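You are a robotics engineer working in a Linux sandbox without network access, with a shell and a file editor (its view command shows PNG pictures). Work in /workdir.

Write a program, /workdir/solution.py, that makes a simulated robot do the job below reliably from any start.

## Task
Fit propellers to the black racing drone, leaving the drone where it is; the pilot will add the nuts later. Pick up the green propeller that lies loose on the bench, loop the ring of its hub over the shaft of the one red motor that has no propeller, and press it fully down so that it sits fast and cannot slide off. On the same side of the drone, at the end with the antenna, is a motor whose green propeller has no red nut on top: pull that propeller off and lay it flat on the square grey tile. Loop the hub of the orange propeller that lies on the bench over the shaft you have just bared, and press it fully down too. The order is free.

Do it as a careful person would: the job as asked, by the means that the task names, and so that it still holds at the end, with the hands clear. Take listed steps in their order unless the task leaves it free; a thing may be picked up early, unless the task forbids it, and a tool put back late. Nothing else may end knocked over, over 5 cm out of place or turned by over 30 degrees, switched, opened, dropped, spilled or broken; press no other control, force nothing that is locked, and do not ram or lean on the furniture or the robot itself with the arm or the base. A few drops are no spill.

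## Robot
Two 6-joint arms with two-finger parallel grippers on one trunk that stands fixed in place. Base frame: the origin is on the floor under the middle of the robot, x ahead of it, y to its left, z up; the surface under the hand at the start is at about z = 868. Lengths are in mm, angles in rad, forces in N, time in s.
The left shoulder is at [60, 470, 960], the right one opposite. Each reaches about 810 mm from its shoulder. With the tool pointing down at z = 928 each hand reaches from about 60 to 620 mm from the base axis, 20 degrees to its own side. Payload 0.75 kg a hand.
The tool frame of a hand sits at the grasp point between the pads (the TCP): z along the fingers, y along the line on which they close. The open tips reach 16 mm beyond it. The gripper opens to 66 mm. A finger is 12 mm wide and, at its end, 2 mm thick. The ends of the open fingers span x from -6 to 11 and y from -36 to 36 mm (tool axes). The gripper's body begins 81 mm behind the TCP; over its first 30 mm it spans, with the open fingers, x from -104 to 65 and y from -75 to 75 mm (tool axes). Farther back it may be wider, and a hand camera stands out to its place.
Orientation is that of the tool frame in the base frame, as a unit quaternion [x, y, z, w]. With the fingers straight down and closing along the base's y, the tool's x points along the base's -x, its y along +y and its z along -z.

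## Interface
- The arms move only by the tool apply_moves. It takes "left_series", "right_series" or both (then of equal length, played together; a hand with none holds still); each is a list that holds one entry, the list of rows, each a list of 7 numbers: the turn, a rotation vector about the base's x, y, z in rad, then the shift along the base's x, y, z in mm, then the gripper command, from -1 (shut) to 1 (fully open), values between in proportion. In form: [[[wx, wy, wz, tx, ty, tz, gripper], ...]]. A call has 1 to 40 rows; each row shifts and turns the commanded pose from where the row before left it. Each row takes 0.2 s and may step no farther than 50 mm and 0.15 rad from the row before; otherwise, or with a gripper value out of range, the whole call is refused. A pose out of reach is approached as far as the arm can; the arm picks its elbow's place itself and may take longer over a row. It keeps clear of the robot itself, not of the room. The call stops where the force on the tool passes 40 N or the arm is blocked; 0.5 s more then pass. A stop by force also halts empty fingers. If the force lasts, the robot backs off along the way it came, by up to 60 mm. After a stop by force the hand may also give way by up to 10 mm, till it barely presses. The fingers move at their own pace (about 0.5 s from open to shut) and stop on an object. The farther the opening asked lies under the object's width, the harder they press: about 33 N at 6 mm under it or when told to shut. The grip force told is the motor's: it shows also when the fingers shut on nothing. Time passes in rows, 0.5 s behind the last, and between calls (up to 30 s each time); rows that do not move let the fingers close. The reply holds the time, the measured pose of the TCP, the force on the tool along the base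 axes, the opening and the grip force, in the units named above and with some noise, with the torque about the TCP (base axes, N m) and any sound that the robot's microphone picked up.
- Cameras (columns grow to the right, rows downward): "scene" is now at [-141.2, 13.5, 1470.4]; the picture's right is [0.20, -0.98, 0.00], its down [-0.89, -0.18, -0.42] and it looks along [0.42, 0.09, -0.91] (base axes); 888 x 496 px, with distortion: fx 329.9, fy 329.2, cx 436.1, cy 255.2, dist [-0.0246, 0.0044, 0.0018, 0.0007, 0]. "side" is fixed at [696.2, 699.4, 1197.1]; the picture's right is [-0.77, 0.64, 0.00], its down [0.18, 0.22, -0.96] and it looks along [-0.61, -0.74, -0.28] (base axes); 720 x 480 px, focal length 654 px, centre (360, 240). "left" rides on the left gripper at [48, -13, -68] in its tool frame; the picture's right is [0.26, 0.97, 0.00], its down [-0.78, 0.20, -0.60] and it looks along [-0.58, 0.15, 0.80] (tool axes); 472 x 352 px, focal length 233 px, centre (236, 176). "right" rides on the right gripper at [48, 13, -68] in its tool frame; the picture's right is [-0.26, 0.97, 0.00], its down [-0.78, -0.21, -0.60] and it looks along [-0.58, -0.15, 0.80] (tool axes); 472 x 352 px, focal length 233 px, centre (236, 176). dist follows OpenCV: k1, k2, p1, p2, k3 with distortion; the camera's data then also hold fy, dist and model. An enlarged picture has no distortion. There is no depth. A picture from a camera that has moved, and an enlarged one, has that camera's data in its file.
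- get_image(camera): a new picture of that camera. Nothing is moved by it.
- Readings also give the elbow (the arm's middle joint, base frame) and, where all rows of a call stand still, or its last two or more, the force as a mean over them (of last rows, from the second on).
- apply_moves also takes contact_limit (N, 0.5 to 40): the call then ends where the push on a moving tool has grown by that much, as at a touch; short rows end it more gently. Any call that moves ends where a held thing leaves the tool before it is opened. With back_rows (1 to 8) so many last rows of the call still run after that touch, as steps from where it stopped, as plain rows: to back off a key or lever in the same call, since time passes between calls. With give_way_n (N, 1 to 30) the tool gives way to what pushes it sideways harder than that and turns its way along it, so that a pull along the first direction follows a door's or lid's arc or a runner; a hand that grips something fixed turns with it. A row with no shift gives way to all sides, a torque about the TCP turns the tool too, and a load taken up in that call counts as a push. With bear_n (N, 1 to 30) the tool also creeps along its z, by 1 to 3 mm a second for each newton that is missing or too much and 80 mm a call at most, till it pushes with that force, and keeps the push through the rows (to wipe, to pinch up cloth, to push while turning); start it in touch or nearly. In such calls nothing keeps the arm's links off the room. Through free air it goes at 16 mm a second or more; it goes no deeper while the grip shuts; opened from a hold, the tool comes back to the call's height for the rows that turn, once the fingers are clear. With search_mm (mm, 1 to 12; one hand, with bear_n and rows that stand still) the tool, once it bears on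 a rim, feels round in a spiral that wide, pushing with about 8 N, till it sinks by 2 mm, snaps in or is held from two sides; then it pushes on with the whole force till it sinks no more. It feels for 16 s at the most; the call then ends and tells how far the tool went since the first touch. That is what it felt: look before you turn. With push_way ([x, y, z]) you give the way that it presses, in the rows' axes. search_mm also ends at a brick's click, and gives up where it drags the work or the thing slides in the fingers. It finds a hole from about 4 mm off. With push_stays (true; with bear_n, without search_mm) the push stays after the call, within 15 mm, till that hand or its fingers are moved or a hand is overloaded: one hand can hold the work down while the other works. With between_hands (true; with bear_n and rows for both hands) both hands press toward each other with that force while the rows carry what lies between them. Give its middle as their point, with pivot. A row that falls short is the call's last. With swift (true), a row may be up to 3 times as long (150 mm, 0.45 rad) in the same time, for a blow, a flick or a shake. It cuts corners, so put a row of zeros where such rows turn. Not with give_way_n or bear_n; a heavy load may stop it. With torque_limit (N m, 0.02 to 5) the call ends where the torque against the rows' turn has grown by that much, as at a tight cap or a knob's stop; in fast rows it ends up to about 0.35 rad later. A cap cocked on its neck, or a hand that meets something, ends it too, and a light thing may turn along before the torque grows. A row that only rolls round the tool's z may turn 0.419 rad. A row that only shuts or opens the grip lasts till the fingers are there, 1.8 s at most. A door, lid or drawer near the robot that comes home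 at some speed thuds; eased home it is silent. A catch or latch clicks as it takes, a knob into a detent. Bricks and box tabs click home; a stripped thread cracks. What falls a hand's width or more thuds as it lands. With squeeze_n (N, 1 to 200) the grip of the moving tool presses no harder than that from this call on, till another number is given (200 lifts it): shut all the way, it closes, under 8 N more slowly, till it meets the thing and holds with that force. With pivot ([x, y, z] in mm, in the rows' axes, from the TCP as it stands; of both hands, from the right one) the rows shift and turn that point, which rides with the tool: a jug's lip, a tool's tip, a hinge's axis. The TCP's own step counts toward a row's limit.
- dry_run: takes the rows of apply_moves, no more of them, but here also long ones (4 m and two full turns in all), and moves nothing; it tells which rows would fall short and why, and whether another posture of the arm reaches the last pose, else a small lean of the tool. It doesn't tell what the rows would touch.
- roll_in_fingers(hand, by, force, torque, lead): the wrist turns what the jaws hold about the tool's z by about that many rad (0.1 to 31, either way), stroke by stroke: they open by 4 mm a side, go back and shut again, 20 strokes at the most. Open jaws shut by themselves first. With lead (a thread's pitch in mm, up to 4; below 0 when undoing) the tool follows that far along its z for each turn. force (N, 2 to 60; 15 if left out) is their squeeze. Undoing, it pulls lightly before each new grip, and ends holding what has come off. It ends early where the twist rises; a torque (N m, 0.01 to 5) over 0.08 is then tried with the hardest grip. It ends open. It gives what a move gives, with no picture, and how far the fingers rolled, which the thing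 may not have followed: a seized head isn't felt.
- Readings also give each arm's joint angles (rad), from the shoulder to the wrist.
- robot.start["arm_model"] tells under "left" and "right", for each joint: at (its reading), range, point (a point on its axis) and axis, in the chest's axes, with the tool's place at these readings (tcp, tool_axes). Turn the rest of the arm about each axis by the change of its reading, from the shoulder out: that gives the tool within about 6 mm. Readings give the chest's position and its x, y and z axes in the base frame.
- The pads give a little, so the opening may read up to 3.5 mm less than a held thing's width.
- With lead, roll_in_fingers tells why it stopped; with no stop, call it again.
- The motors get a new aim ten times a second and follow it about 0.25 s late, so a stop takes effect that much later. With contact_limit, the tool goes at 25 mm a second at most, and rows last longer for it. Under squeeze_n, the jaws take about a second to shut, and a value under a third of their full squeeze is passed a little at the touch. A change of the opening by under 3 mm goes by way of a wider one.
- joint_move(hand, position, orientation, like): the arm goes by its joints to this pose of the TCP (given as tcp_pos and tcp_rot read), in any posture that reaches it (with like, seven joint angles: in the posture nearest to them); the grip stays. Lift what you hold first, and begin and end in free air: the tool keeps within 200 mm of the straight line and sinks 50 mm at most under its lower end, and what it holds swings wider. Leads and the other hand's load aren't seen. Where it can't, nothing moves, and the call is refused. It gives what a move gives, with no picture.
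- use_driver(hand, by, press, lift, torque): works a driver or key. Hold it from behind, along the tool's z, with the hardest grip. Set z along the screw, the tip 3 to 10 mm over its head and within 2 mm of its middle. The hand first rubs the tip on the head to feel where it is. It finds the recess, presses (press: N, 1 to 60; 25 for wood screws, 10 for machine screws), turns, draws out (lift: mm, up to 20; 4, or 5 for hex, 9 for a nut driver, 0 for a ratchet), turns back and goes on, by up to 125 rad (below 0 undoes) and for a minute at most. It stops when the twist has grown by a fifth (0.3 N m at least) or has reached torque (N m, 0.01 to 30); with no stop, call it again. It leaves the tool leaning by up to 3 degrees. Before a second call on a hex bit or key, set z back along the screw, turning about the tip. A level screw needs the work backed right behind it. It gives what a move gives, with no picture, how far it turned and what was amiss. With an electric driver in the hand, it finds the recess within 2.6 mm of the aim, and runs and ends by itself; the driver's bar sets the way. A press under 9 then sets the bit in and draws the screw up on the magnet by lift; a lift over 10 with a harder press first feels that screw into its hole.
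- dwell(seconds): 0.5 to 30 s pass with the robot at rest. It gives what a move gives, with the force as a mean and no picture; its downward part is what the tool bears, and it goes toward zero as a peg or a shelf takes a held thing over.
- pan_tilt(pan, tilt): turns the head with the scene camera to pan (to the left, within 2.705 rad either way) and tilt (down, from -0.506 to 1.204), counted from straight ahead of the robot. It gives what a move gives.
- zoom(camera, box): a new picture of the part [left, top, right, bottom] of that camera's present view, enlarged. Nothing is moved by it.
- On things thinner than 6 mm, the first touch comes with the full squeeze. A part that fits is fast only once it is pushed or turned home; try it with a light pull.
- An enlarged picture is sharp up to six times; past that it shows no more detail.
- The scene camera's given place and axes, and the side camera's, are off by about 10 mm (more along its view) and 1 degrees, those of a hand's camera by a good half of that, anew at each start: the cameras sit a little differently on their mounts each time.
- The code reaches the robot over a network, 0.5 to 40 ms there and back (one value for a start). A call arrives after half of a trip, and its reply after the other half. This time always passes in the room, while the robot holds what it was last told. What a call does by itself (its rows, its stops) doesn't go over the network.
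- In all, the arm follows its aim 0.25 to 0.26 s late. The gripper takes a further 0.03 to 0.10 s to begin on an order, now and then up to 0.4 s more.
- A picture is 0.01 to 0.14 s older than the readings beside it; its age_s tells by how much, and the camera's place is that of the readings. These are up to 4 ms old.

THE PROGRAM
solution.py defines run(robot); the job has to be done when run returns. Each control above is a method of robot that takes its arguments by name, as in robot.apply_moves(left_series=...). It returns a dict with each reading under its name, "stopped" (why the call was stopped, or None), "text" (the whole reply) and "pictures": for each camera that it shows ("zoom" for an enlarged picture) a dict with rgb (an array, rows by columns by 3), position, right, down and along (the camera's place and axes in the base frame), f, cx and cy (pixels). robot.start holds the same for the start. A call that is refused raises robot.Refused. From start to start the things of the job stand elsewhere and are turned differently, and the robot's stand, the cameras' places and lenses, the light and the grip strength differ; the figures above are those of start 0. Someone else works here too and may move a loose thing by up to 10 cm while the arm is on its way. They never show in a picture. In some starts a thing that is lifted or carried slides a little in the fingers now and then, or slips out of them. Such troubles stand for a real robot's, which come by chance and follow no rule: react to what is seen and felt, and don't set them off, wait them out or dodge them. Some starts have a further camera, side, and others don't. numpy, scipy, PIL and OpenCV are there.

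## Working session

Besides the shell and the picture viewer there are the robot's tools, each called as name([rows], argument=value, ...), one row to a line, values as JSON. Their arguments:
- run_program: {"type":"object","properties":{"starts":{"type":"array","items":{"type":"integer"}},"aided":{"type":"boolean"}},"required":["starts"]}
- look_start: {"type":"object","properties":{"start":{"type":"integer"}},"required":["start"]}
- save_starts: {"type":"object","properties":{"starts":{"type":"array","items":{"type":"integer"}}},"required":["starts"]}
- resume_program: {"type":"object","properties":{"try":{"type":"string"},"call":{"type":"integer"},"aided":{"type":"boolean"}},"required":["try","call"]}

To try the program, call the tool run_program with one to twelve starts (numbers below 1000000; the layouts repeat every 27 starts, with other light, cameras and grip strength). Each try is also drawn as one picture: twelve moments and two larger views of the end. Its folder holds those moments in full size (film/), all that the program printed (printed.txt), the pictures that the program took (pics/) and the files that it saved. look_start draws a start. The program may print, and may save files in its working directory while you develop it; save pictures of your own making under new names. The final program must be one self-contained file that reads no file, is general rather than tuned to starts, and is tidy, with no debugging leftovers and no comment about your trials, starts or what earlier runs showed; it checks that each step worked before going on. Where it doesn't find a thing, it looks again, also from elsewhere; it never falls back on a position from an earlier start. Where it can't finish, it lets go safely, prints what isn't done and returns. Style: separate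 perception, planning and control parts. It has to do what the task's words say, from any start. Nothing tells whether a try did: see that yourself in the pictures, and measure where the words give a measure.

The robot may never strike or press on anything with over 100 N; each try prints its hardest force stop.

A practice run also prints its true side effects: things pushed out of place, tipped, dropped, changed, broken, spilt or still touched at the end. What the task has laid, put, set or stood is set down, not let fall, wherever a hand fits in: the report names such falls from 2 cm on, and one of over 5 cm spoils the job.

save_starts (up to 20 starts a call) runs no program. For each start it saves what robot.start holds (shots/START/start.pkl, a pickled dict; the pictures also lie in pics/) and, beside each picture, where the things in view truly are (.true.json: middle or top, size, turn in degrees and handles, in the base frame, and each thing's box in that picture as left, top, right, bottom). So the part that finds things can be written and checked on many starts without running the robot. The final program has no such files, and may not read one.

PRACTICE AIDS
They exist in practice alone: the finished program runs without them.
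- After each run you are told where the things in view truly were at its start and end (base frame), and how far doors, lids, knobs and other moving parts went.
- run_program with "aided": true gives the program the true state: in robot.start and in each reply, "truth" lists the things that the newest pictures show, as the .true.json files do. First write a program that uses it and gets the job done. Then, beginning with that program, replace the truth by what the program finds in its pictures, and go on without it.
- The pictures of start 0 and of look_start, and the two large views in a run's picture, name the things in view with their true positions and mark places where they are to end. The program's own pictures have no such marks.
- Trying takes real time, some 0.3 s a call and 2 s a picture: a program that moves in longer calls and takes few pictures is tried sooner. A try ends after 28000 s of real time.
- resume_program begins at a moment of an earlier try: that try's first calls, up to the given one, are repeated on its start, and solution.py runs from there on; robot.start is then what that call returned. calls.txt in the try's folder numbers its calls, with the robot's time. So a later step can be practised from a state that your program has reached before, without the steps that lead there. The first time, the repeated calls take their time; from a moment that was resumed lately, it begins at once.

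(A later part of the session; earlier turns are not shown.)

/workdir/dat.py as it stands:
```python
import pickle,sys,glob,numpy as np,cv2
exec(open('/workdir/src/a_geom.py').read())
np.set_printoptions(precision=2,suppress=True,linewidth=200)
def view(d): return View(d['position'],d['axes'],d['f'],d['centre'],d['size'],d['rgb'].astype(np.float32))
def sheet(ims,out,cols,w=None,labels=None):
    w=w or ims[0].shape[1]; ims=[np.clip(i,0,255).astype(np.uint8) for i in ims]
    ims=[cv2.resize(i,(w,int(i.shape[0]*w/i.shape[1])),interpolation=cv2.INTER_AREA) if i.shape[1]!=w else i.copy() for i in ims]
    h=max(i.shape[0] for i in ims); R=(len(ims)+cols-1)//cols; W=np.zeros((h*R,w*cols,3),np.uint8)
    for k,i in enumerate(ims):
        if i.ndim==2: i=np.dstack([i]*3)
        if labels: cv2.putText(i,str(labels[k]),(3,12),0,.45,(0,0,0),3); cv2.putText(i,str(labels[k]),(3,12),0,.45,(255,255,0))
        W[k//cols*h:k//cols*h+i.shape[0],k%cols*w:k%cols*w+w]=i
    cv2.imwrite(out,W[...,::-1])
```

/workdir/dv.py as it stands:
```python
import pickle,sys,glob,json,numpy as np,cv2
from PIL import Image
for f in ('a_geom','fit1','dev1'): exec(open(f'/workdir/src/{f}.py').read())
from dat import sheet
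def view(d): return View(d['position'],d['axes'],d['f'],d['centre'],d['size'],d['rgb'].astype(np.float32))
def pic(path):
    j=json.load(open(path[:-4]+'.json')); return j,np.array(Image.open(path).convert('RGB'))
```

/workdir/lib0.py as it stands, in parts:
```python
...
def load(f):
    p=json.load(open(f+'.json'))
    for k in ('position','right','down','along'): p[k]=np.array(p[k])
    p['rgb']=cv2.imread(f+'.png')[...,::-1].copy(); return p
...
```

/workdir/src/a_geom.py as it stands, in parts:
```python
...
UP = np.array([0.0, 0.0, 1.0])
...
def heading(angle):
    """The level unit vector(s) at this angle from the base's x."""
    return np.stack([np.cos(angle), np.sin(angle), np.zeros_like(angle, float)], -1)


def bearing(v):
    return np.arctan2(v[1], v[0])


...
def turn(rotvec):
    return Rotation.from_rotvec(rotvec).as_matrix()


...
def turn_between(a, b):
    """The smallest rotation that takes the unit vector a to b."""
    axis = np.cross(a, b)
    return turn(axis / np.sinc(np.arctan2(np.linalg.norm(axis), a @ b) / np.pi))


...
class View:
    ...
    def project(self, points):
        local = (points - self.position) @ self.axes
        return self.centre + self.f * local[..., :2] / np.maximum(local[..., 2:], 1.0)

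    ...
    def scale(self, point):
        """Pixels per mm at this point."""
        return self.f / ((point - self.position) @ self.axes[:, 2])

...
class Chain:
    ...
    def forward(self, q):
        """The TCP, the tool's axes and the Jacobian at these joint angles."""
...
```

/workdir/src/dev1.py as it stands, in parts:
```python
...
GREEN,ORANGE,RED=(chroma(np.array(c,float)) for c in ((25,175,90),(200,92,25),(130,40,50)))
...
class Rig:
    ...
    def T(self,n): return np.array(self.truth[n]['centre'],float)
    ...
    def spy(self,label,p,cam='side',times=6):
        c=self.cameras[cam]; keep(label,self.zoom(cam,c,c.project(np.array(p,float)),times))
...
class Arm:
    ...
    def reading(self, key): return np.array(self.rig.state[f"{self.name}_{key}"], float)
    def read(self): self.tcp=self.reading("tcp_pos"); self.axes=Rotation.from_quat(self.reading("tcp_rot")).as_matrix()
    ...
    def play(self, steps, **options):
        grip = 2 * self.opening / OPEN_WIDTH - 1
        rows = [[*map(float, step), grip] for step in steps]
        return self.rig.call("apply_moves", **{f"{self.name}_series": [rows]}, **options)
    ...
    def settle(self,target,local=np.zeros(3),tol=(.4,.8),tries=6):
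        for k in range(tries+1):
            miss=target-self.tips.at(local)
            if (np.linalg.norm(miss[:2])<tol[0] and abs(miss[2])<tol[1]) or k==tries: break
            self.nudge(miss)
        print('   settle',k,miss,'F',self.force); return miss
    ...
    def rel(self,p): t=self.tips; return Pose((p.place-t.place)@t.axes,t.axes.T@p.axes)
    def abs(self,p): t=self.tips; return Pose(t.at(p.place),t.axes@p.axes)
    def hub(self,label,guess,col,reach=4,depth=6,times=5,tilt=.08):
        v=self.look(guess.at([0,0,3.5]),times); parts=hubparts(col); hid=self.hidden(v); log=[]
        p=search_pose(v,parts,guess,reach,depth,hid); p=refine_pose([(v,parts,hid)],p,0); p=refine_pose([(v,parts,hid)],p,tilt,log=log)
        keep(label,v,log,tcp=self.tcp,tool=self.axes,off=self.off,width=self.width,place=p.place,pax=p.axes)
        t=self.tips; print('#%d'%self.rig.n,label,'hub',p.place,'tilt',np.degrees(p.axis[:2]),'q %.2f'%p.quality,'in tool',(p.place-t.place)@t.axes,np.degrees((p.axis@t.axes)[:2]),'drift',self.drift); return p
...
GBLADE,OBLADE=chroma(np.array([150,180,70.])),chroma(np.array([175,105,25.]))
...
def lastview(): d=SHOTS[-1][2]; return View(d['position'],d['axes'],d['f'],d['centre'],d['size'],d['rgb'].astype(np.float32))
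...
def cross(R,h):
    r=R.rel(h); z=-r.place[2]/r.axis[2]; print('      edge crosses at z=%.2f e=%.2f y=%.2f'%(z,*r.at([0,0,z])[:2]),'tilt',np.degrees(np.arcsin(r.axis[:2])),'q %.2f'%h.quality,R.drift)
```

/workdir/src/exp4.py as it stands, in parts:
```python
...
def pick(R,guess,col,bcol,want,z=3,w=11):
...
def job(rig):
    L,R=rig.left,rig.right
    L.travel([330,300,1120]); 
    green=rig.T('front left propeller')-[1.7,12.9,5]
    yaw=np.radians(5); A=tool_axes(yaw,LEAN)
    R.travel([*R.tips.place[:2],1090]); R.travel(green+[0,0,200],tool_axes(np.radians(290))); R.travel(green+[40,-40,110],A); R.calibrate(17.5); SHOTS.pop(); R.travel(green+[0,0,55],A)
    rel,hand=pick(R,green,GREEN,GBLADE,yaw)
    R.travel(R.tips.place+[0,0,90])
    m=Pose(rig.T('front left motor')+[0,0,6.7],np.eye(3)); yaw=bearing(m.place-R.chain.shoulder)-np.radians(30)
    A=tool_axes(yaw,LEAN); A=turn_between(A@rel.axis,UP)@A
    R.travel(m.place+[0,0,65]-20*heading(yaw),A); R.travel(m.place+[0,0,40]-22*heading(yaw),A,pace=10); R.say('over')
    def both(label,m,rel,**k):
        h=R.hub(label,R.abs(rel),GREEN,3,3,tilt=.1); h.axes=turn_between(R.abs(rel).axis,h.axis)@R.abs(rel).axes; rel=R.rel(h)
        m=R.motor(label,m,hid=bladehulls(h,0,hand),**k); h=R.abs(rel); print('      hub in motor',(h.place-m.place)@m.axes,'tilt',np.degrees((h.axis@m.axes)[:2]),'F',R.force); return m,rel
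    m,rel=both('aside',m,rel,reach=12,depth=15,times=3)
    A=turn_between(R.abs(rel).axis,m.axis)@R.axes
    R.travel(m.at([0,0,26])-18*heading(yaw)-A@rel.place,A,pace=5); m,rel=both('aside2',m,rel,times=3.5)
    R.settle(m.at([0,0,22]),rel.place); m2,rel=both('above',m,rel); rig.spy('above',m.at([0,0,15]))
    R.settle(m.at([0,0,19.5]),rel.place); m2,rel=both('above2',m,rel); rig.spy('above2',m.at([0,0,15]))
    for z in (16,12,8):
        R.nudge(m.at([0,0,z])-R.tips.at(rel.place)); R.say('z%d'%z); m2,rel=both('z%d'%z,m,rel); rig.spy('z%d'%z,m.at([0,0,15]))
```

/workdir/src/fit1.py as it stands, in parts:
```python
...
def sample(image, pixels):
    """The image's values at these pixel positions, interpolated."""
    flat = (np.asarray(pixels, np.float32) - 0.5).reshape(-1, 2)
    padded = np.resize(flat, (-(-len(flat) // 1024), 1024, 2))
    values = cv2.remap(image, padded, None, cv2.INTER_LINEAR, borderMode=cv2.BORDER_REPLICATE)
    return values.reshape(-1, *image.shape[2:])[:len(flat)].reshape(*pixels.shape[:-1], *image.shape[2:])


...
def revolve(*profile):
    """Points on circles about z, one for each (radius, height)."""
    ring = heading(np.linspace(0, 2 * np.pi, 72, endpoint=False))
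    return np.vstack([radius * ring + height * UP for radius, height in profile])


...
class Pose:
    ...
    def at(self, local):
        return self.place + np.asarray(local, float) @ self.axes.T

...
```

View /workdir/v/a.png

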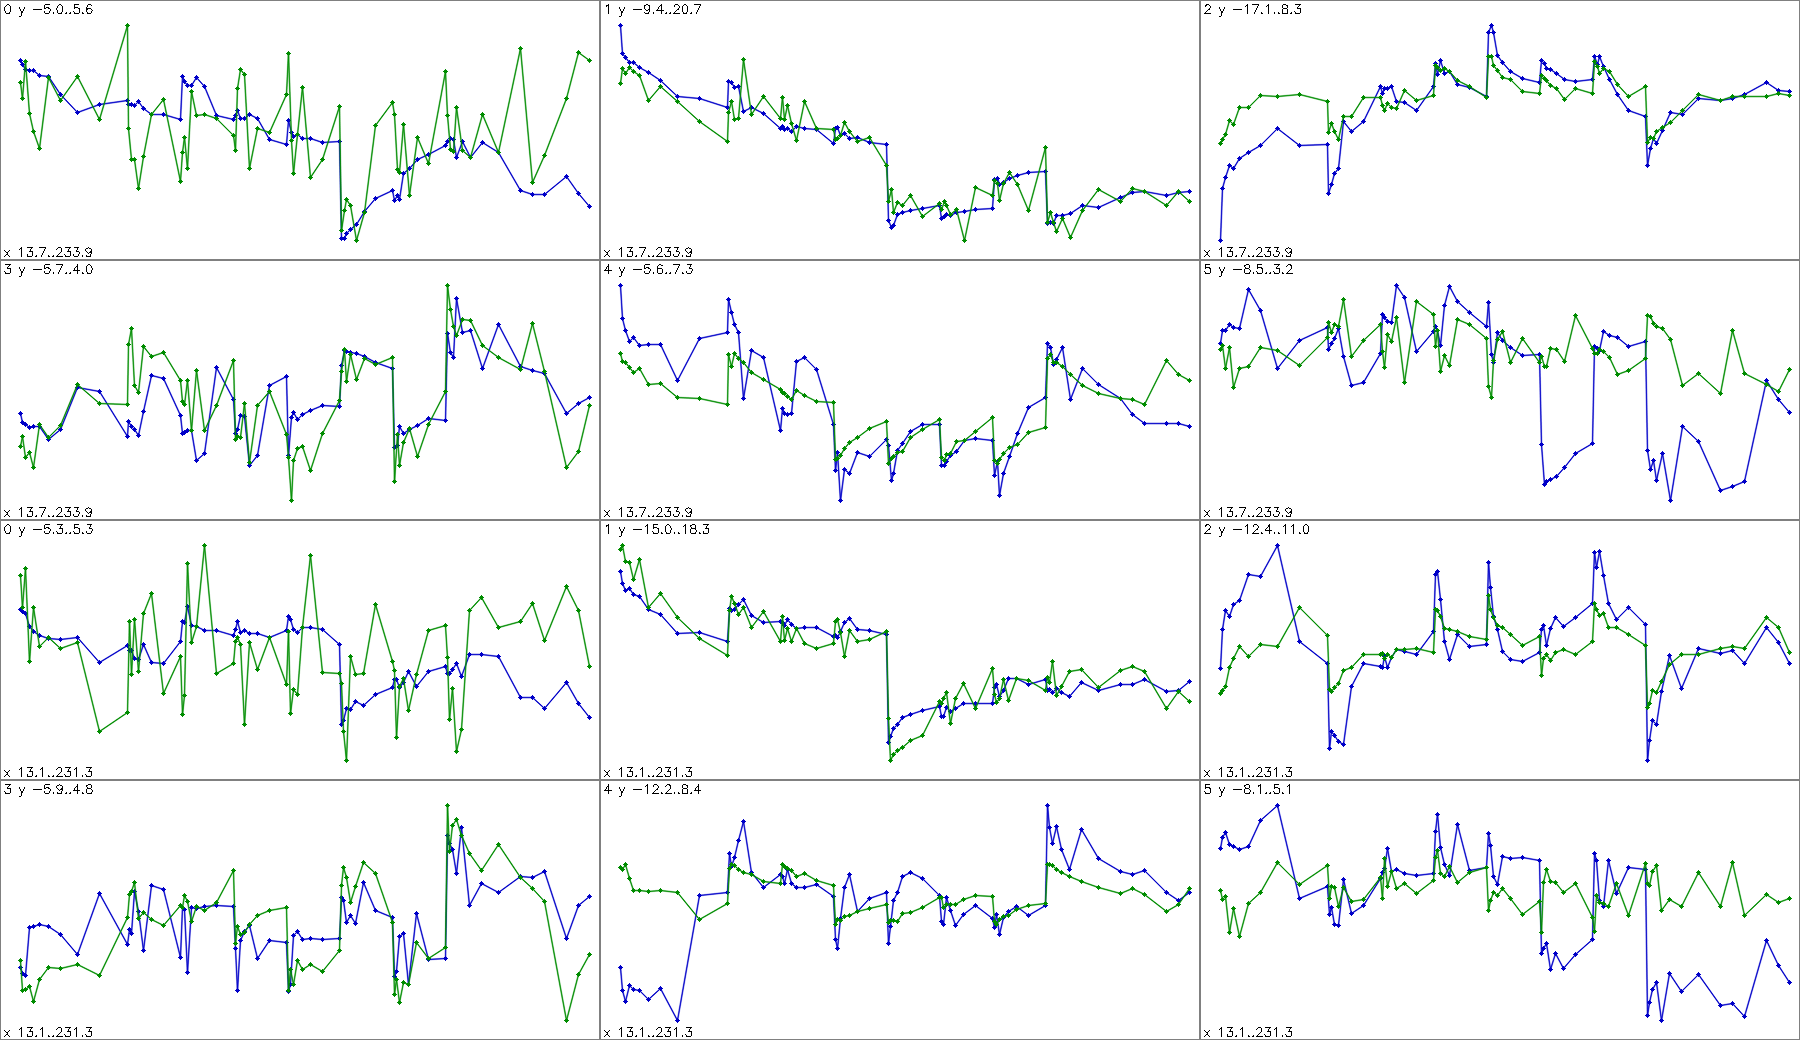

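```bash
cd /workdir && cat >> src/dev1.py <<'EOF'
def shaft_top(v,guess,reach=2.5):
    s=v.scale(guess); grey=cv2.GaussianBlur(v.rgb.mean(-1),(0,0),1.0); t=np.arange(-reach,reach+.01,.05)
    ring=heading(np.linspace(0,2*np.pi,40,endpoint=False)); C=v.project(guess+np.stack([*np.meshgrid(t,t),np.zeros((len(t),len(t)))],-1))[:,:,None]
    def on(r): return sample(grey,C+v.project(guess+r*ring)-v.project(guess))
    sc=(np.tanh((on(1.15+.17)-on(1.15-.17))/12).mean(-1)+np.tanh((on(2.05-.17)-on(2.05+.17))/12).mean(-1))/2
    sc=ndimage.gaussian_filter(sc,1.5); i,j=np.unravel_index(sc.argmax(),sc.shape)
    far=np.hypot(t[None]-t[j],t[:,None]-t[i])>.7
    return guess+[t[j],t[i],0],sc[i,j],sc[far].max()
EOF
python3 - <<'EOF'
from dv import *
D=pickle.load(open('runs/017_start0/data.pkl','rb')); ims=[]
for k,d in D.items():
    if 'place' not in d or int(k.split('_')[0]) not in (2,4,5,8,11,14,17): continue
    v=view(d); g=np.array([174.7,90.5,926.4 if int(k.split('_')[0])<14 else d['place'][2]]); p,q,q2=shaft_top(v,g); print(k,p,'%.2f %.2f'%(q,q2),'hub',d['place'],'off',p-d['place'])
    im=v.rgb.astype(np.uint8).copy(); c=v.project(p)
    im=cv2.resize(im,None,fx=3,fy=3,interpolation=cv2.INTER_CUBIC)
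    for P,col in ((p+revolve((2.05,0),(1.15,0))[::3],(255,0,0)),(Pose(d['place'],d['pax']).at(revolve((2.55,0))[::2]),(255,255,0))):
        for x in v.project(P): cv2.circle(im,tuple((x*3).astype(int)),1,col,-1)
    x,y=(c*3).astype(int); ims.append(im[y-200:y+200,x-200:x+200])
sheet(ims,'v/a.png',4)
EOF
```

```text
2_aside [174.8  90.1 926.4] 1.00 0.50 hub [174.62  90.54 907.9 ] off [ 0.18 -0.44 18.5 ]
4_aside2 [174.75  90.45 926.4 ] 1.00 0.32 hub [174.68  90.5  908.93] off [ 0.07 -0.05 17.47]
5_above [174.7   90.15 926.4 ] 0.78 0.33 hub [174.93  91.43 930.76] off [-0.23 -1.28 -4.36]
8_above2 [174.8  90.1 926.4] 0.86 0.26 hub [174.86  91.37 928.34] off [-0.06 -1.27 -1.94]
11_z16 [174.2   90.05 926.4 ] 0.93 0.32 hub [174.81  90.9  926.56] off [-0.61 -0.85 -0.16]
14_z12 [173.65  90.65 924.59] 0.90 0.28 hub [174.86  91.89 924.59] off [-1.21 -1.24  0.  ]
17_z8 [173.1   92.05 918.67] 0.37 0.25 hub [173.88  90.44 918.67] off [-0.78  1.61  0.  ]
```

View /workdir/v/a.png

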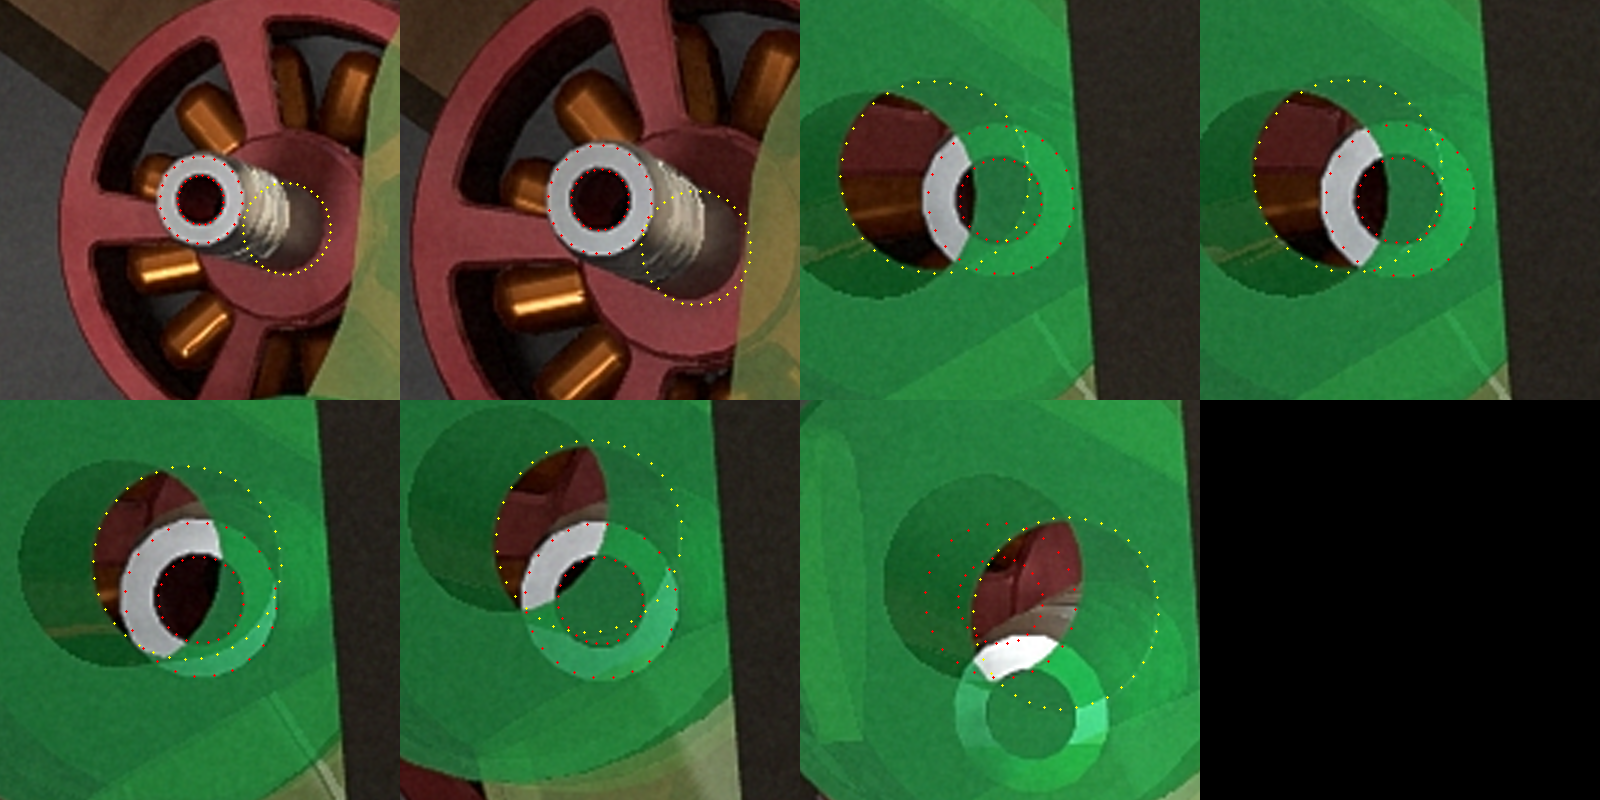

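```bash
cd /workdir && cat >> src/dev1.py <<'EOF'
TC=np.array([18.,35,8,15,8,15]); PC=np.array([3,15,5,4.5,3,3])*1e-3
class Creep:
    def __init__(s,arm): s.a=arm; s.lead=s.felt()
    def felt(s):
        a=s.a; _,R,J=a.chain.forward(a.joints); s.J=J
        Jw=J[:3]+np.cross(J[3:].T,-a.chain.hand_length*R[:,2]).T
        return np.clip(-(Jw.T@a.force/1000+J[3:].T@a.reading('wrist_torque'))/K,-PC,PC)
    def step(s,want,rows=8):
        a=s.a; J=s.J; inv=np.linalg.pinv(J)[:,:3]; G=1-np.exp(-(rows*.2+.7)/TC)
        def res(c):
            l=s.lead+inv@c
            return np.r_[(J[:3]@(G*l)-want)*[1,1,.35],2*(l-np.clip(l,-.7*PC,.7*PC))/PC,.02*c]
        c=np.round(optimize.least_squares(res,np.zeros(3)).x,1); before=a.tcp; l=s.lead+inv@c; pred=J[:3]@(G*l)
        a.play([np.r_[0,0,0,c]]+[np.zeros(6)]*rows)
        moved=a.tcp-before; W=np.diag((G*PC)**2); gain=W@J[:3].T@np.linalg.inv(J[:3]@W@J[:3].T+.01*np.eye(3))
        dq=G*l+gain@(moved-pred); l=l-dq+.25*(dq-G*l)/G*(np.linalg.norm(moved)<1)*.5
        s.lead=.7*l+.3*s.felt(); return c,pred,moved
EOF
python3 - <<'EOF'
s=open('/workdir/src/exp4.py').read()
i=s.index("    R.settle(m.at([0,0,22])")
s=s[:i].replace("rel,hand=pick(R,green,GREEN,GBLADE,yaw)","rel,hand=pick(R,green,GREEN,GBLADE,yaw,w=9)")+'''    top=shaft_top(lastview(),m.at([0,0,17.4]))[0]; B=turn(UP*bearing(m.place-R.chain.shoulder))
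    R.settle(top+4*m.axis,rel.place,tol=(.6,1.2),tries=3); C=Creep(R)
    def see(label):
        nonlocal top,rel
        h=R.hub(label,R.abs(rel),GREEN,2,2,tilt=.1); h.axes=turn_between(R.abs(rel).axis,h.axis)@R.abs(rel).axes; rel=R.rel(h)
        top,q,q2=shaft_top(lastview(),top); print('      top',top,'q %.2f %.2f'%(q,q2),'hub-top',(h.place-top)@B)
    see('above'); depth=4
    for i in range(40):
        e=(R.tips.at(rel.place)-top); h=e@m.axis; lat=e-h*m.axis
        down=.45 if (np.linalg.norm(lat)<.25 or h>2.5 or h<-1) else 0
        c,pred,moved=C.step(-.7*lat-down*m.axis); print(i,'e',lat[:2]@B[:2,:2],'h %.1f'%h,'c',c@B,'pred',pred@B,'moved',moved@B,'lead',C.lead*1e3)
        if h<depth-1.5: depth=h; see('h%.1f'%h); rig.spy('h',m.at([0,0,15]))
        if h<-4: break
'''
open('/workdir/src/exp6.py','w').write(s)
EOF
cat src/a_geom.py src/fit1.py src/dev1.py src/exp6.py > solution.py
```

```text
(no output)
```

run_program(starts=[0], aided=true)

```text
start 0: the program ran to its end; ended at 143 s after 86 calls; force stops 0; side effects: prop fl is still touched; picture: runs/020_start0/film.png
truly, at the start (base frame, mm): front left motor middle [183.0, 89.0, 889.0], turned to -0.0 degrees (shut 0.0, open 360.0); rear left propeller middle [310.0, -25.0, 901.0], turned -90.0 degrees; fireproof tile middle [299.0, 375.0, 871.0], turned -90.0 degrees; rear left motor middle [298.0, -30.0, 889.0], turned to -0.0 degrees (shut 0.0, open 360.0); drone antenna middle [404.0, 41.0, 940.0], turned -135.0 degrees; racing drone middle [321.0, 99.0, 887.0], turned -135.0 degrees; drone battery socket middle [396.0, 11.0, 889.0], turned to -0.0 degrees (shut 0.0, open 25.0); front right propeller nut middle [357.0, 244.0, 905.0], turned -85.0 degrees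; front right propeller middle [350.0, 255.0, 899.0], turned -85.0 degrees; rear right propeller nut middle [448.0, 112.0, 908.0], turned -90.0 degrees; front right motor middle [345.0, 239.0, 890.0], turned to -0.0 degrees (shut 0.0, open 360.0); rear right propeller middle [447.0, 98.0, 901.0], turned -90.0 degrees; front left propeller middle [305.0, -172.0, 873.0], turned -30.0 degrees; rear right motor middle [448.0, 112.0, 889.0], turned to -0.0 degrees (shut 0.0, open 360.0); anticlockwise spare propeller middle [339.0, -285.0, 873.0], turned -90.0 degrees; plywood strip middle [452.0, -133.0, 877.0], turned -117.0 degrees
truly, at the end (base frame, mm): front left motor middle [183.0, 89.0, 889.0], turned to 0.5 degrees (shut 0.0, open 360.0); rear left propeller middle [309.0, -25.0, 901.0], turned -90.0 degrees; fireproof tile middle [299.0, 375.0, 871.0], turned -90.0 degrees; rear left motor middle [298.0, -30.0, 889.0], turned to 0.0 degrees (shut 0.0, open 360.0); front left propeller middle [182.0, 102.0, 913.0], turned 28.0 degrees; racing drone middle [321.0, 99.0, 887.0], turned -135.0 degrees; drone battery socket middle [396.0, 11.0, 889.0], turned to -0.2 degrees (shut 0.0, open 25.0); front right motor middle [346.0, 239.0, 890.0], turned to 0.0 degrees (shut 0.0, open 360.0); front right propeller middle [350.0, 255.0, 899.0], turned -86.0 degrees; front right propeller nut middle [357.0, 244.0, 905.0], turned -86.0 degrees; drone antenna middle [404.0, 41.0, 940.0], turned -135.0 degrees; rear right propeller nut middle [448.0, 112.0, 908.0], turned -90.0 degrees; rear right propeller middle [447.0, 97.0, 901.0], turned -90.0 degrees; rear right motor middle [448.0, 112.0, 889.0], turned to 0.0 degrees (shut 0.0, open 360.0); tape wad middle [485.0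, 152.0, 871.0], turned -90.0 degrees; pencil middle [420.0, 460.0, 872.0], turned -30.0 degrees
truly, parts that move: front left motor turns from 0 (shut) to 360 (open) degrees: -0 at the start, -0.3 to 0.5 on the way, 0.5 at the end; rear left motor turns from 0 (shut) to 360 (open) degrees: -0 at the start, -0 to -0 on the way, 0 at the end; drone battery socket turns from 0 (shut) to 25 (open) degrees: -0 at the start, -0.2 to -0 on the way, -0.2 at the end; front right motor turns from 0 (shut) to 360 (open) degrees: -0 at the start, -0 to -0 on the way, 0 at the end; rear right motor turns from 0 (shut) to 360 (open) degrees: -0 at the start, -0 to -0 on the way, 0 at the end
 moved [ 0.02 -0.1  -0.2 ] lead [-0.72  6.03 -0.76 -2.93 -1.99 -1.76]
24 e [-0.25  0.31] h 0.5 c [ 0.14 -0.18 -0.1 ] pred [ 0.18 -0.09 -0.06] moved [ 0.24 -0.16  0.  ] lead [-1.59  6.7  -1.15 -1.34 -1.3  -1.25]
25 e [-0.02  0.16] h 0.5 c [-0.53  0.1   0.1 ] pred [-0.02 -0.1  -0.27] moved [ 0.33 -0.14  0.2 ] lead [-1.22  5.72  1.12 -0.36 -1.22 -0.18]
26 e [0.32 0.02] h 0.7 c [-0.55  0.7   1.5 ] pred [-0.18 -0.02 -0.24] moved [ 0.   0.  -0.1] lead [0.46 1.76 0.99 0.66 1.15 0.52]
27 e [0.32 0.02] h 0.6 c [-0.25 -0.26  0.7 ] pred [-0.19 -0.02 -0.18] moved [-0.1  -0.02 -0.1 ] lead [ 0.05  0.25  1.04  0.9   1.55 -0.1 ]
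28 e [ 0.22 -0.  ] h 0.5 c [-0.1  -0.02 -1.2 ] pred [-0.16  0.   -0.35] moved [-0.24  0.16 -0.3 ] lead [-0.52  1.29  2.56 -0.86 -1.33  0.68]
29 e [-0.02  0.15] h 0.2 c [ 0.32 -0.55 -0.4 ] pred [-0.02 -0.1  -0.21] moved [-0.2  -0.04 -0.6 ] lead [-1.62  1.19  0.72 -0.11 -2.07 -0.51]
30 e [-0.21  0.11] h -0.4 c [ 0.18  0.14 -0.2 ] pred [ 0.09 -0.06 -0.03] moved [ 0.12 -0.08  0.  ] lead [-1.42  2.07 -0.39 -0.33 -1.31 -0.32]
31 e [-0.09  0.03] h -0.4 c [-0.22  0.57 -0.4 ] pred [ 0.02 -0.01 -0.13] moved [0.1  0.02 0.  ] lead [-0.18  3.05  0.69 -1.28 -1.85  1.02]
32 e [0.   0.05] h -0.4 c [-0.27 -0.16  0.1 ] pred [-0.04 -0.03 -0.22] moved [ 0.   0.  -0.3] lead [-0.93  2.01  1.7  -1.28 -2.08  0.27]
33 e [0.01 0.05] h -0.7 c [-0.06  0.29 -0.1 ] pred [-0.04 -0.03 -0.21] moved [-0.04  0.2  -0.1 ] lead [ 0.68  1.46  1.95 -2.33 -2.02  0.42]
34 e [-0.03  0.25] h -0.8 c [ 0.18 -0.88  0.1 ] pred [ 0.02 -0.08 -0.12] moved [-0.2  -0.04 -0.3 ] lead [-0.92  1.51  0.94 -1.32 -1.9  -1.23]
35 e [-0.23  0.21] h -1.1 c [ 0.28 -0.35 -0.2 ] pred [ 0.1  -0.1  -0.04] moved [-0.1  -0.02 -0.2 ] lead [-1.02  2.15  0.28 -0.72 -1.78 -1.66]
#81 h-1.1 hub [174.76  90.67 923.95] tilt [0.54 1.38] q 0.83 in tool [-1.74  0.22  3.3 ] [29.81 -1.31] drift [ 0.4   0.28 -0.11]
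      top [174.5   90.93 925.27] q 0.97 0.33 hub-top [-0.21 -0.31 -1.32]
36 e [-0.2  -0.32] h -1.3 c [ 0.15  1.26 -0.8 ] pred [ 0.1   0.09 -0.09] moved [-0.42  0.21 -0.27] lead [ 1.87  2.97 -0.62 -2.55 -2.28  0.51]
37 e [-0.62 -0.11] h -1.6 c [ 0.67 -0.27 -0.3 ] pred [0.33 0.09 0.2 ] moved [ 0.08  0.12 -0.1 ] lead [ 1.22  4.51 -2.24 -2.1  -1.77 -0.94]
38 e [-0.54  0.01] h -1.7 c [ 0.3  -0.45 -0.2 ] pred [0.31 0.04 0.16] moved [ 0.   0.  -0.1] lead [ 0.09  4.55 -1.94 -1.51 -1.73 -1.27]
39 e [-0.54  0.01] h -1.8 c [ 0.43 -0.12 -0.4 ] pred [0.32 0.01 0.15] moved [0.39 0.08 0.3 ] lead [-0.19  7.4  -2.64 -1.84 -0.93 -1.73]
```

```bash
cd /workdir; cat runs/020_start0/printed.txt | sed -n '12,$p' | cut -c1-200
```

```text
#24 down hub [ 292.22 -168.55  880.67] tilt [0.43 0.75] q 0.82 in tool [-2.53  2.03  3.03] [29.31 -1.03] drift [-0.   -0.4   0.31]
      edge crosses at z=3.52 e=-0.73 y=1.97 tilt [30.76 -1.03] q 0.82 [-0.   -0.4   0.31]
#25 shut right tip [ 293.43 -166.35  884.37] F [-2.9 -2.1  8.3] w 12.3 grip 16.7
#26 shut hub [ 293.2  -166.93  880.52] tilt [0.59 0.79] q 0.87 in tool [-2.12  0.17  3.34] [29.5  -1.12] drift [-0.08 -0.45  0.11]
      edge crosses at z=3.89 e=-0.12 y=0.09 tilt [30.99 -1.12] q 0.87 [-0.08 -0.45  0.11]
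#27 up right tip [ 292.72 -166.94  893.41] F [ 1.9  0.5 -9.4] w 12.3 grip 17.2
#28 up hub [ 292.88 -167.61  889.53] tilt [1.49 2.99] q 0.86 in tool [-2.08  0.18  3.35] [29.41 -1.12] drift [ 0.34 -0.38  0.06]
      edge crosses at z=3.91 e=-0.07 y=0.10 tilt [30.88 -1.13] q 0.86 [ 0.34 -0.38  0.06]
#31 over right tip [168.04  76.51 941.97] F [1.  1.9 5.4] w 12.3 grip 16.5
#32 aside hub [168.18  77.13 938.12] tilt [ 0.13 -0.8 ] q 0.84 in tool [-2.14  0.19  3.33] [29.34 -1.27] drift [0.16 0.73 0.11]
#33 aside motor [174.47  90.44 908.72] tilt [0.14 0.1 ] q 0.67 top [174.51  90.47 926.12]
      hub in motor [ -6.36 -13.37  29.35] tilt [-0.01 -0.89] F [1.  1.9 5.4]
#35 aside2 hub [162.86  75.99 933.68] tilt [ 0.31 -0.33] q 0.85 in tool [-2.21  0.12  3.41] [29.41 -0.82] drift [0.17 0.24 0.29]
#36 aside2 motor [174.67  90.55 907.87] tilt [0.26 0.09] q 0.68 top [174.75  90.58 925.27]
      hub in motor [-12.02 -14.67  25.52] tilt [ 0.05 -0.38] F [ 0.1 -6.9  1.7]
   settle 3 [-0.07 -0.17 -0.03] F [ -2.7 -11.6  -2.5]
#40 above hub [175.19  91.29 929.7 ] tilt [0.45 0.56] q 0.85 in tool [-2.16  0.18  3.31] [29.56 -1.05] drift [0.31 0.68 0.29]
      top [174.4   90.28 925.27] q 0.80 0.21 hub-top [ 1.15 -0.57  4.42]
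0 e [ 1.14 -0.55] h 4.4 c [-1.86  0.13  1.1 ] pred [-0.36 -0.17 -0.37] moved [-1.09 -0.02 -1.08] lead [-2.21 -0.56  1.65  1.48  0.62  1.3 ]
1 e [ 0.03 -0.58] h 3.3 c [0.39 0.59 0.  ] pred [-0.04 -0.07 -0.  ] moved [-0.08 -0.12 -0.1 ] lead [-0.38  1.83 -0.82  1.1   1.59  1.39]
2 e [-0.06 -0.71] h 3.2 c [ 0.23  0.35 -0.1 ] pred [0.04 0.02 0.05] moved [-0.02  0.1  -0.1 ] lead [ 1.1   2.98 -1.04  0.29  1.47  1.04]
3 e [-0.08 -0.61] h 3.1 c [ 0.1   0.53 -0.1 ] pred [ 0.02  0.12 -0.  ] moved [-0.12  0.08 -0.2 ] lead [ 2.15  3.97 -0.71  0.21  1.3   1.48]
4 e [-0.2  -0.54] h 2.9 c [ 0.51  0.   -0.9 ] pred [ 0.12  0.15 -0.05] moved [0.2  0.04 0.2 ] lead [ 0.47  6.59 -1.63 -0.31  0.6   1.12]
5 e [ 0.  -0.5] h 3.1 c [-0.34  0.65  0.6 ] pred [-0.02  0.09 -0.11] moved [0.08 0.12 0.  ] lead [ 1.28  4.38 -0.15 -0.31  1.49  1.92]
6 e [ 0.08 -0.38] h 3.1 c [-0.04  0.2   0.2 ] pred [-0.07  0.08 -0.15] moved [-0.02  0.1  -0.2 ] lead [ 1.95  4.2   0.18 -0.08  1.46  1.71]
7 e [ 0.04 -0.26] h 2.9 c [ 0.12 -0.08 -0.6 ] pred [-0.05  0.1  -0.24] moved [0.08 0.12 0.1 ] lead [ 1.61  4.55 -0.31 -0.41  0.68  1.09]
8 e [ 0.12 -0.14] h 3.0 c [-0.27 -0.16 -0.8 ] pred [-0.09  0.08 -0.36] moved [-0.12  0.08 -0.4 ] lead [ 1.43  3.78  1.92 -1.38 -1.5   1.14]
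9 e [ 0.02 -0.09] h 2.6 c [ 0.14 -0.18 -0.2 ] pred [-0.02  0.07 -0.26] moved [ 0.   0.  -0.4] lead [ 1.54  4.19  1.32 -1.   -1.82  0.51]
10 e [-0.   -0.06] h 2.2 c [-0.12 -0.43  0.1 ] pred [-0.04  0.06 -0.27] moved [-0.12  0.08 -0.2 ] lead [ 0.53  3.76  1.45 -0.74 -1.89 -0.45]
#52 h2.2 hub [174.79  90.86 927.35] tilt [0.63 0.66] q 0.84 in tool [-2.08  0.15  3.36] [29.55 -0.83] drift [0.38 0.6  0.08]
      top [174.5   90.43 925.27] q 0.87 0.36 hub-top [ 0.49 -0.2   2.08]
11 e [ 0.48 -0.2 ] h 2.1 c [-1.06  0.7   2.1 ] pred [-0.31  0.09 -0.28] moved [-0.75  0.22 -0.17] lead [ 1.38 -1.39  1.26 -0.42  1.83  0.02]
12 e [-0.28  0.  ] h 1.9 c [ 1.26 -0.66 -2.  ] pred [0.19 0.01 0.04] moved [-0.12  0.08 -0.3 ] lead [-0.54  3.33 -0.95 -0.79 -1.41 -0.24]
13 e [-0.4   0.09] h 1.6 c [ 0.49 -0.41 -0.5 ] pred [ 0.26 -0.06  0.09] moved [ 0.22 -0.06  0.1 ] lead [-1.4   5.25 -2.22  0.29 -1.11 -0.41]
14 e [-0.19  0.06] h 1.7 c [-0.35  0.23 -0.2 ] pred [ 0.09 -0.03 -0.11] moved [ 0.02 -0.1  -0.2 ] lead [-1.42  4.79  0.4   0.07 -2.04  1.07]
15 e [-0.17 -0.04] h 1.5 c [ 0.14  0.33 -0.3 ] pred [ 0.09 -0.02 -0.16] moved [ 0.04 -0.2  -0.3 ] lead [-0.23  5.52 -0.68 -0.31 -1.16  1.27]
16 e [-0.14 -0.25] h 1.2 c [0.02 0.92 0.9 ] pred [0.09 0.09 0.05] moved [0.18 0.14 0.  ] lead [ 0.35  5.35 -1.89 -0.3   1.21  1.22]
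17 e [ 0.05 -0.1 ] h 1.2 c [-0.39 -0.08 -0.4 ] pred [-0.04  0.   -0.23] moved [-0.12  0.08 -0.3 ] lead [ 0.49  3.81  1.18 -1.76 -0.82  0.52]
18 e [-0.07 -0.05] h 0.9 c [ 0.25  0.26 -0.8 ] pred [ 0.03  0.04 -0.24] moved [-0.33  0.14 -0.2 ] lead [ 0.15  4.19  0.65 -2.36 -1.65  1.02]
19 e [-0.4   0.09] h 0.7 c [ 0.92 -0.53 -0.7 ] pred [ 0.28 -0.06  0.05] moved [0.18 0.14 0.  ] lead [-1.    6.82 -2.09 -1.69 -1.57 -0.31]
#63 h0.7 hub [174.79  91.   926.26] tilt [0.96 1.56] q 0.85 in tool [-1.84  0.17  3.36] [30.24 -1.17] drift [0.42 0.61 0.19]
      top [174.55  90.68 925.27] q 0.87 0.31 hub-top [ 0.37 -0.18  0.99]
20 e [ 0.36 -0.17] h 1.0 c [-1.5   1.33  2.1 ] pred [-0.21  0.05 -0.2 ] moved [-0.84  0.65 -0.07] lead [ 1.59  2.21 -0.7  -3.13  1.67  0.23]
21 e [-0.49  0.47] h 0.9 c [ 1.2  -1.39 -1.9 ] pred [ 0.31 -0.1   0.09] moved [ 0.1   0.02 -0.1 ] lead [-0.88  6.63 -2.08 -2.7  -1.63 -1.96]
22 e [-0.39  0.49] h 0.8 c [ 0.14 -0.18 -0.3 ] pred [ 0.25 -0.09  0.01] moved [ 0.12 -0.08 -0.1 ] lead [-1.14  6.1  -1.21 -2.98 -2.14 -2.18]
23 e [-0.27  0.41] h 0.7 c [0. 0. 0.] pred [ 0.17 -0.09 -0.05] moved [ 0.02 -0.1  -0.2 ] lead [-0.72  6.03 -0.76 -2.93 -1.99 -1.76]
24 e [-0.25  0.31] h 0.5 c [ 0.14 -0.18 -0.1 ] pred [ 0.18 -0.09 -0.06] moved [ 0.24 -0.16  0.  ] lead [-1.59  6.7  -1.15 -1.34 -1.3  -1.25]
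25 e [-0.02  0.16] h 0.5 c [-0.53  0.1   0.1 ] pred [-0.02 -0.1  -0.27] moved [ 0.33 -0.14  0.2 ] lead [-1.22  5.72  1.12 -0.36 -1.22 -0.18]
26 e [0.32 0.02] h 0.7 c [-0.55  0.7   1.5 ] pred [-0.18 -0.02 -0.24] moved [ 0.   0.  -0.1] lead [0.46 1.76 0.99 0.66 1.15 0.52]
27 e [0.32 0.02] h 0.6 c [-0.25 -0.26  0.7 ] pred [-0.19 -0.02 -0.18] moved [-0.1  -0.02 -0.1 ] lead [ 0.05  0.25  1.04  0.9   1.55 -0.1 ]
28 e [ 0.22 -0.  ] h 0.5 c [-0.1  -0.02 -1.2 ] pred [-0.16  0.   -0.35] moved [-0.24  0.16 -0.3 ] lead [-0.52  1.29  2.56 -0.86 -1.33  0.68]
29 e [-0.02  0.15] h 0.2 c [ 0.32 -0.55 -0.4 ] pred [-0.02 -0.1  -0.21] moved [-0.2  -0.04 -0.6 ] lead [-1.62  1.19  0.72 -0.11 -2.07 -0.51]
30 e [-0.21  0.11] h -0.4 c [ 0.18  0.14 -0.2 ] pred [ 0.09 -0.06 -0.03] moved [ 0.12 -0.08  0.  ] lead [-1.42  2.07 -0.39 -0.33 -1.31 -0.32]
31 e [-0.09  0.03] h -0.4 c [-0.22  0.57 -0.4 ] pred [ 0.02 -0.01 -0.13] moved [0.1  0.02 0.  ] lead [-0.18  3.05  0.69 -1.28 -1.85  1.02]
32 e [0.   0.05] h -0.4 c [-0.27 -0.16  0.1 ] pred [-0.04 -0.03 -0.22] moved [ 0.   0.  -0.3] lead [-0.93  2.01  1.7  -1.28 -2.08  0.27]
33 e [0.01 0.05] h -0.7 c [-0.06  0.29 -0.1 ] pred [-0.04 -0.03 -0.21] moved [-0.04  0.2  -0.1 ] lead [ 0.68  1.46  1.95 -2.33 -2.02  0.42]
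34 e [-0.03  0.25] h -0.8 c [ 0.18 -0.88  0.1 ] pred [ 0.02 -0.08 -0.12] moved [-0.2  -0.04 -0.3 ] lead [-0.92  1.51  0.94 -1.32 -1.9  -1.23]
35 e [-0.23  0.21] h -1.1 c [ 0.28 -0.35 -0.2 ] pred [ 0.1  -0.1  -0.04] moved [-0.1  -0.02 -0.2 ] lead [-1.02  2.15  0.28 -0.72 -1.78 -1.66]
#81 h-1.1 hub [174.76  90.67 923.95] tilt [0.54 1.38] q 0.83 in tool [-1.74  0.22  3.3 ] [29.81 -1.31] drift [ 0.4   0.28 -0.11]
      top [174.5   90.93 925.27] q 0.97 0.33 hub-top [-0.21 -0.31 -1.32]
36 e [-0.2  -0.32] h -1.3 c [ 0.15  1.26 -0.8 ] pred [ 0.1   0.09 -0.09] moved [-0.42  0.21 -0.27] lead [ 1.87  2.97 -0.62 -2.55 -2.28  0.51]
37 e [-0.62 -0.11] h -1.6 c [ 0.67 -0.27 -0.3 ] pred [0.33 0.09 0.2 ] moved [ 0.08  0.12 -0.1 ] lead [ 1.22  4.51 -2.24 -2.1  -1.77 -0.94]
38 e [-0.54  0.01] h -1.7 c [ 0.3  -0.45 -0.2 ] pred [0.31 0.04 0.16] moved [ 0.   0.  -0.1] lead [ 0.09  4.55 -1.94 -1.51 -1.73 -1.27]
39 e [-0.54  0.01] h -1.8 c [ 0.43 -0.12 -0.4 ] pred [0.32 0.01 0.15] moved [0.39 0.08 0.3 ] lead [-0.19  7.4  -2.64 -1.84 -0.93 -1.73]
```

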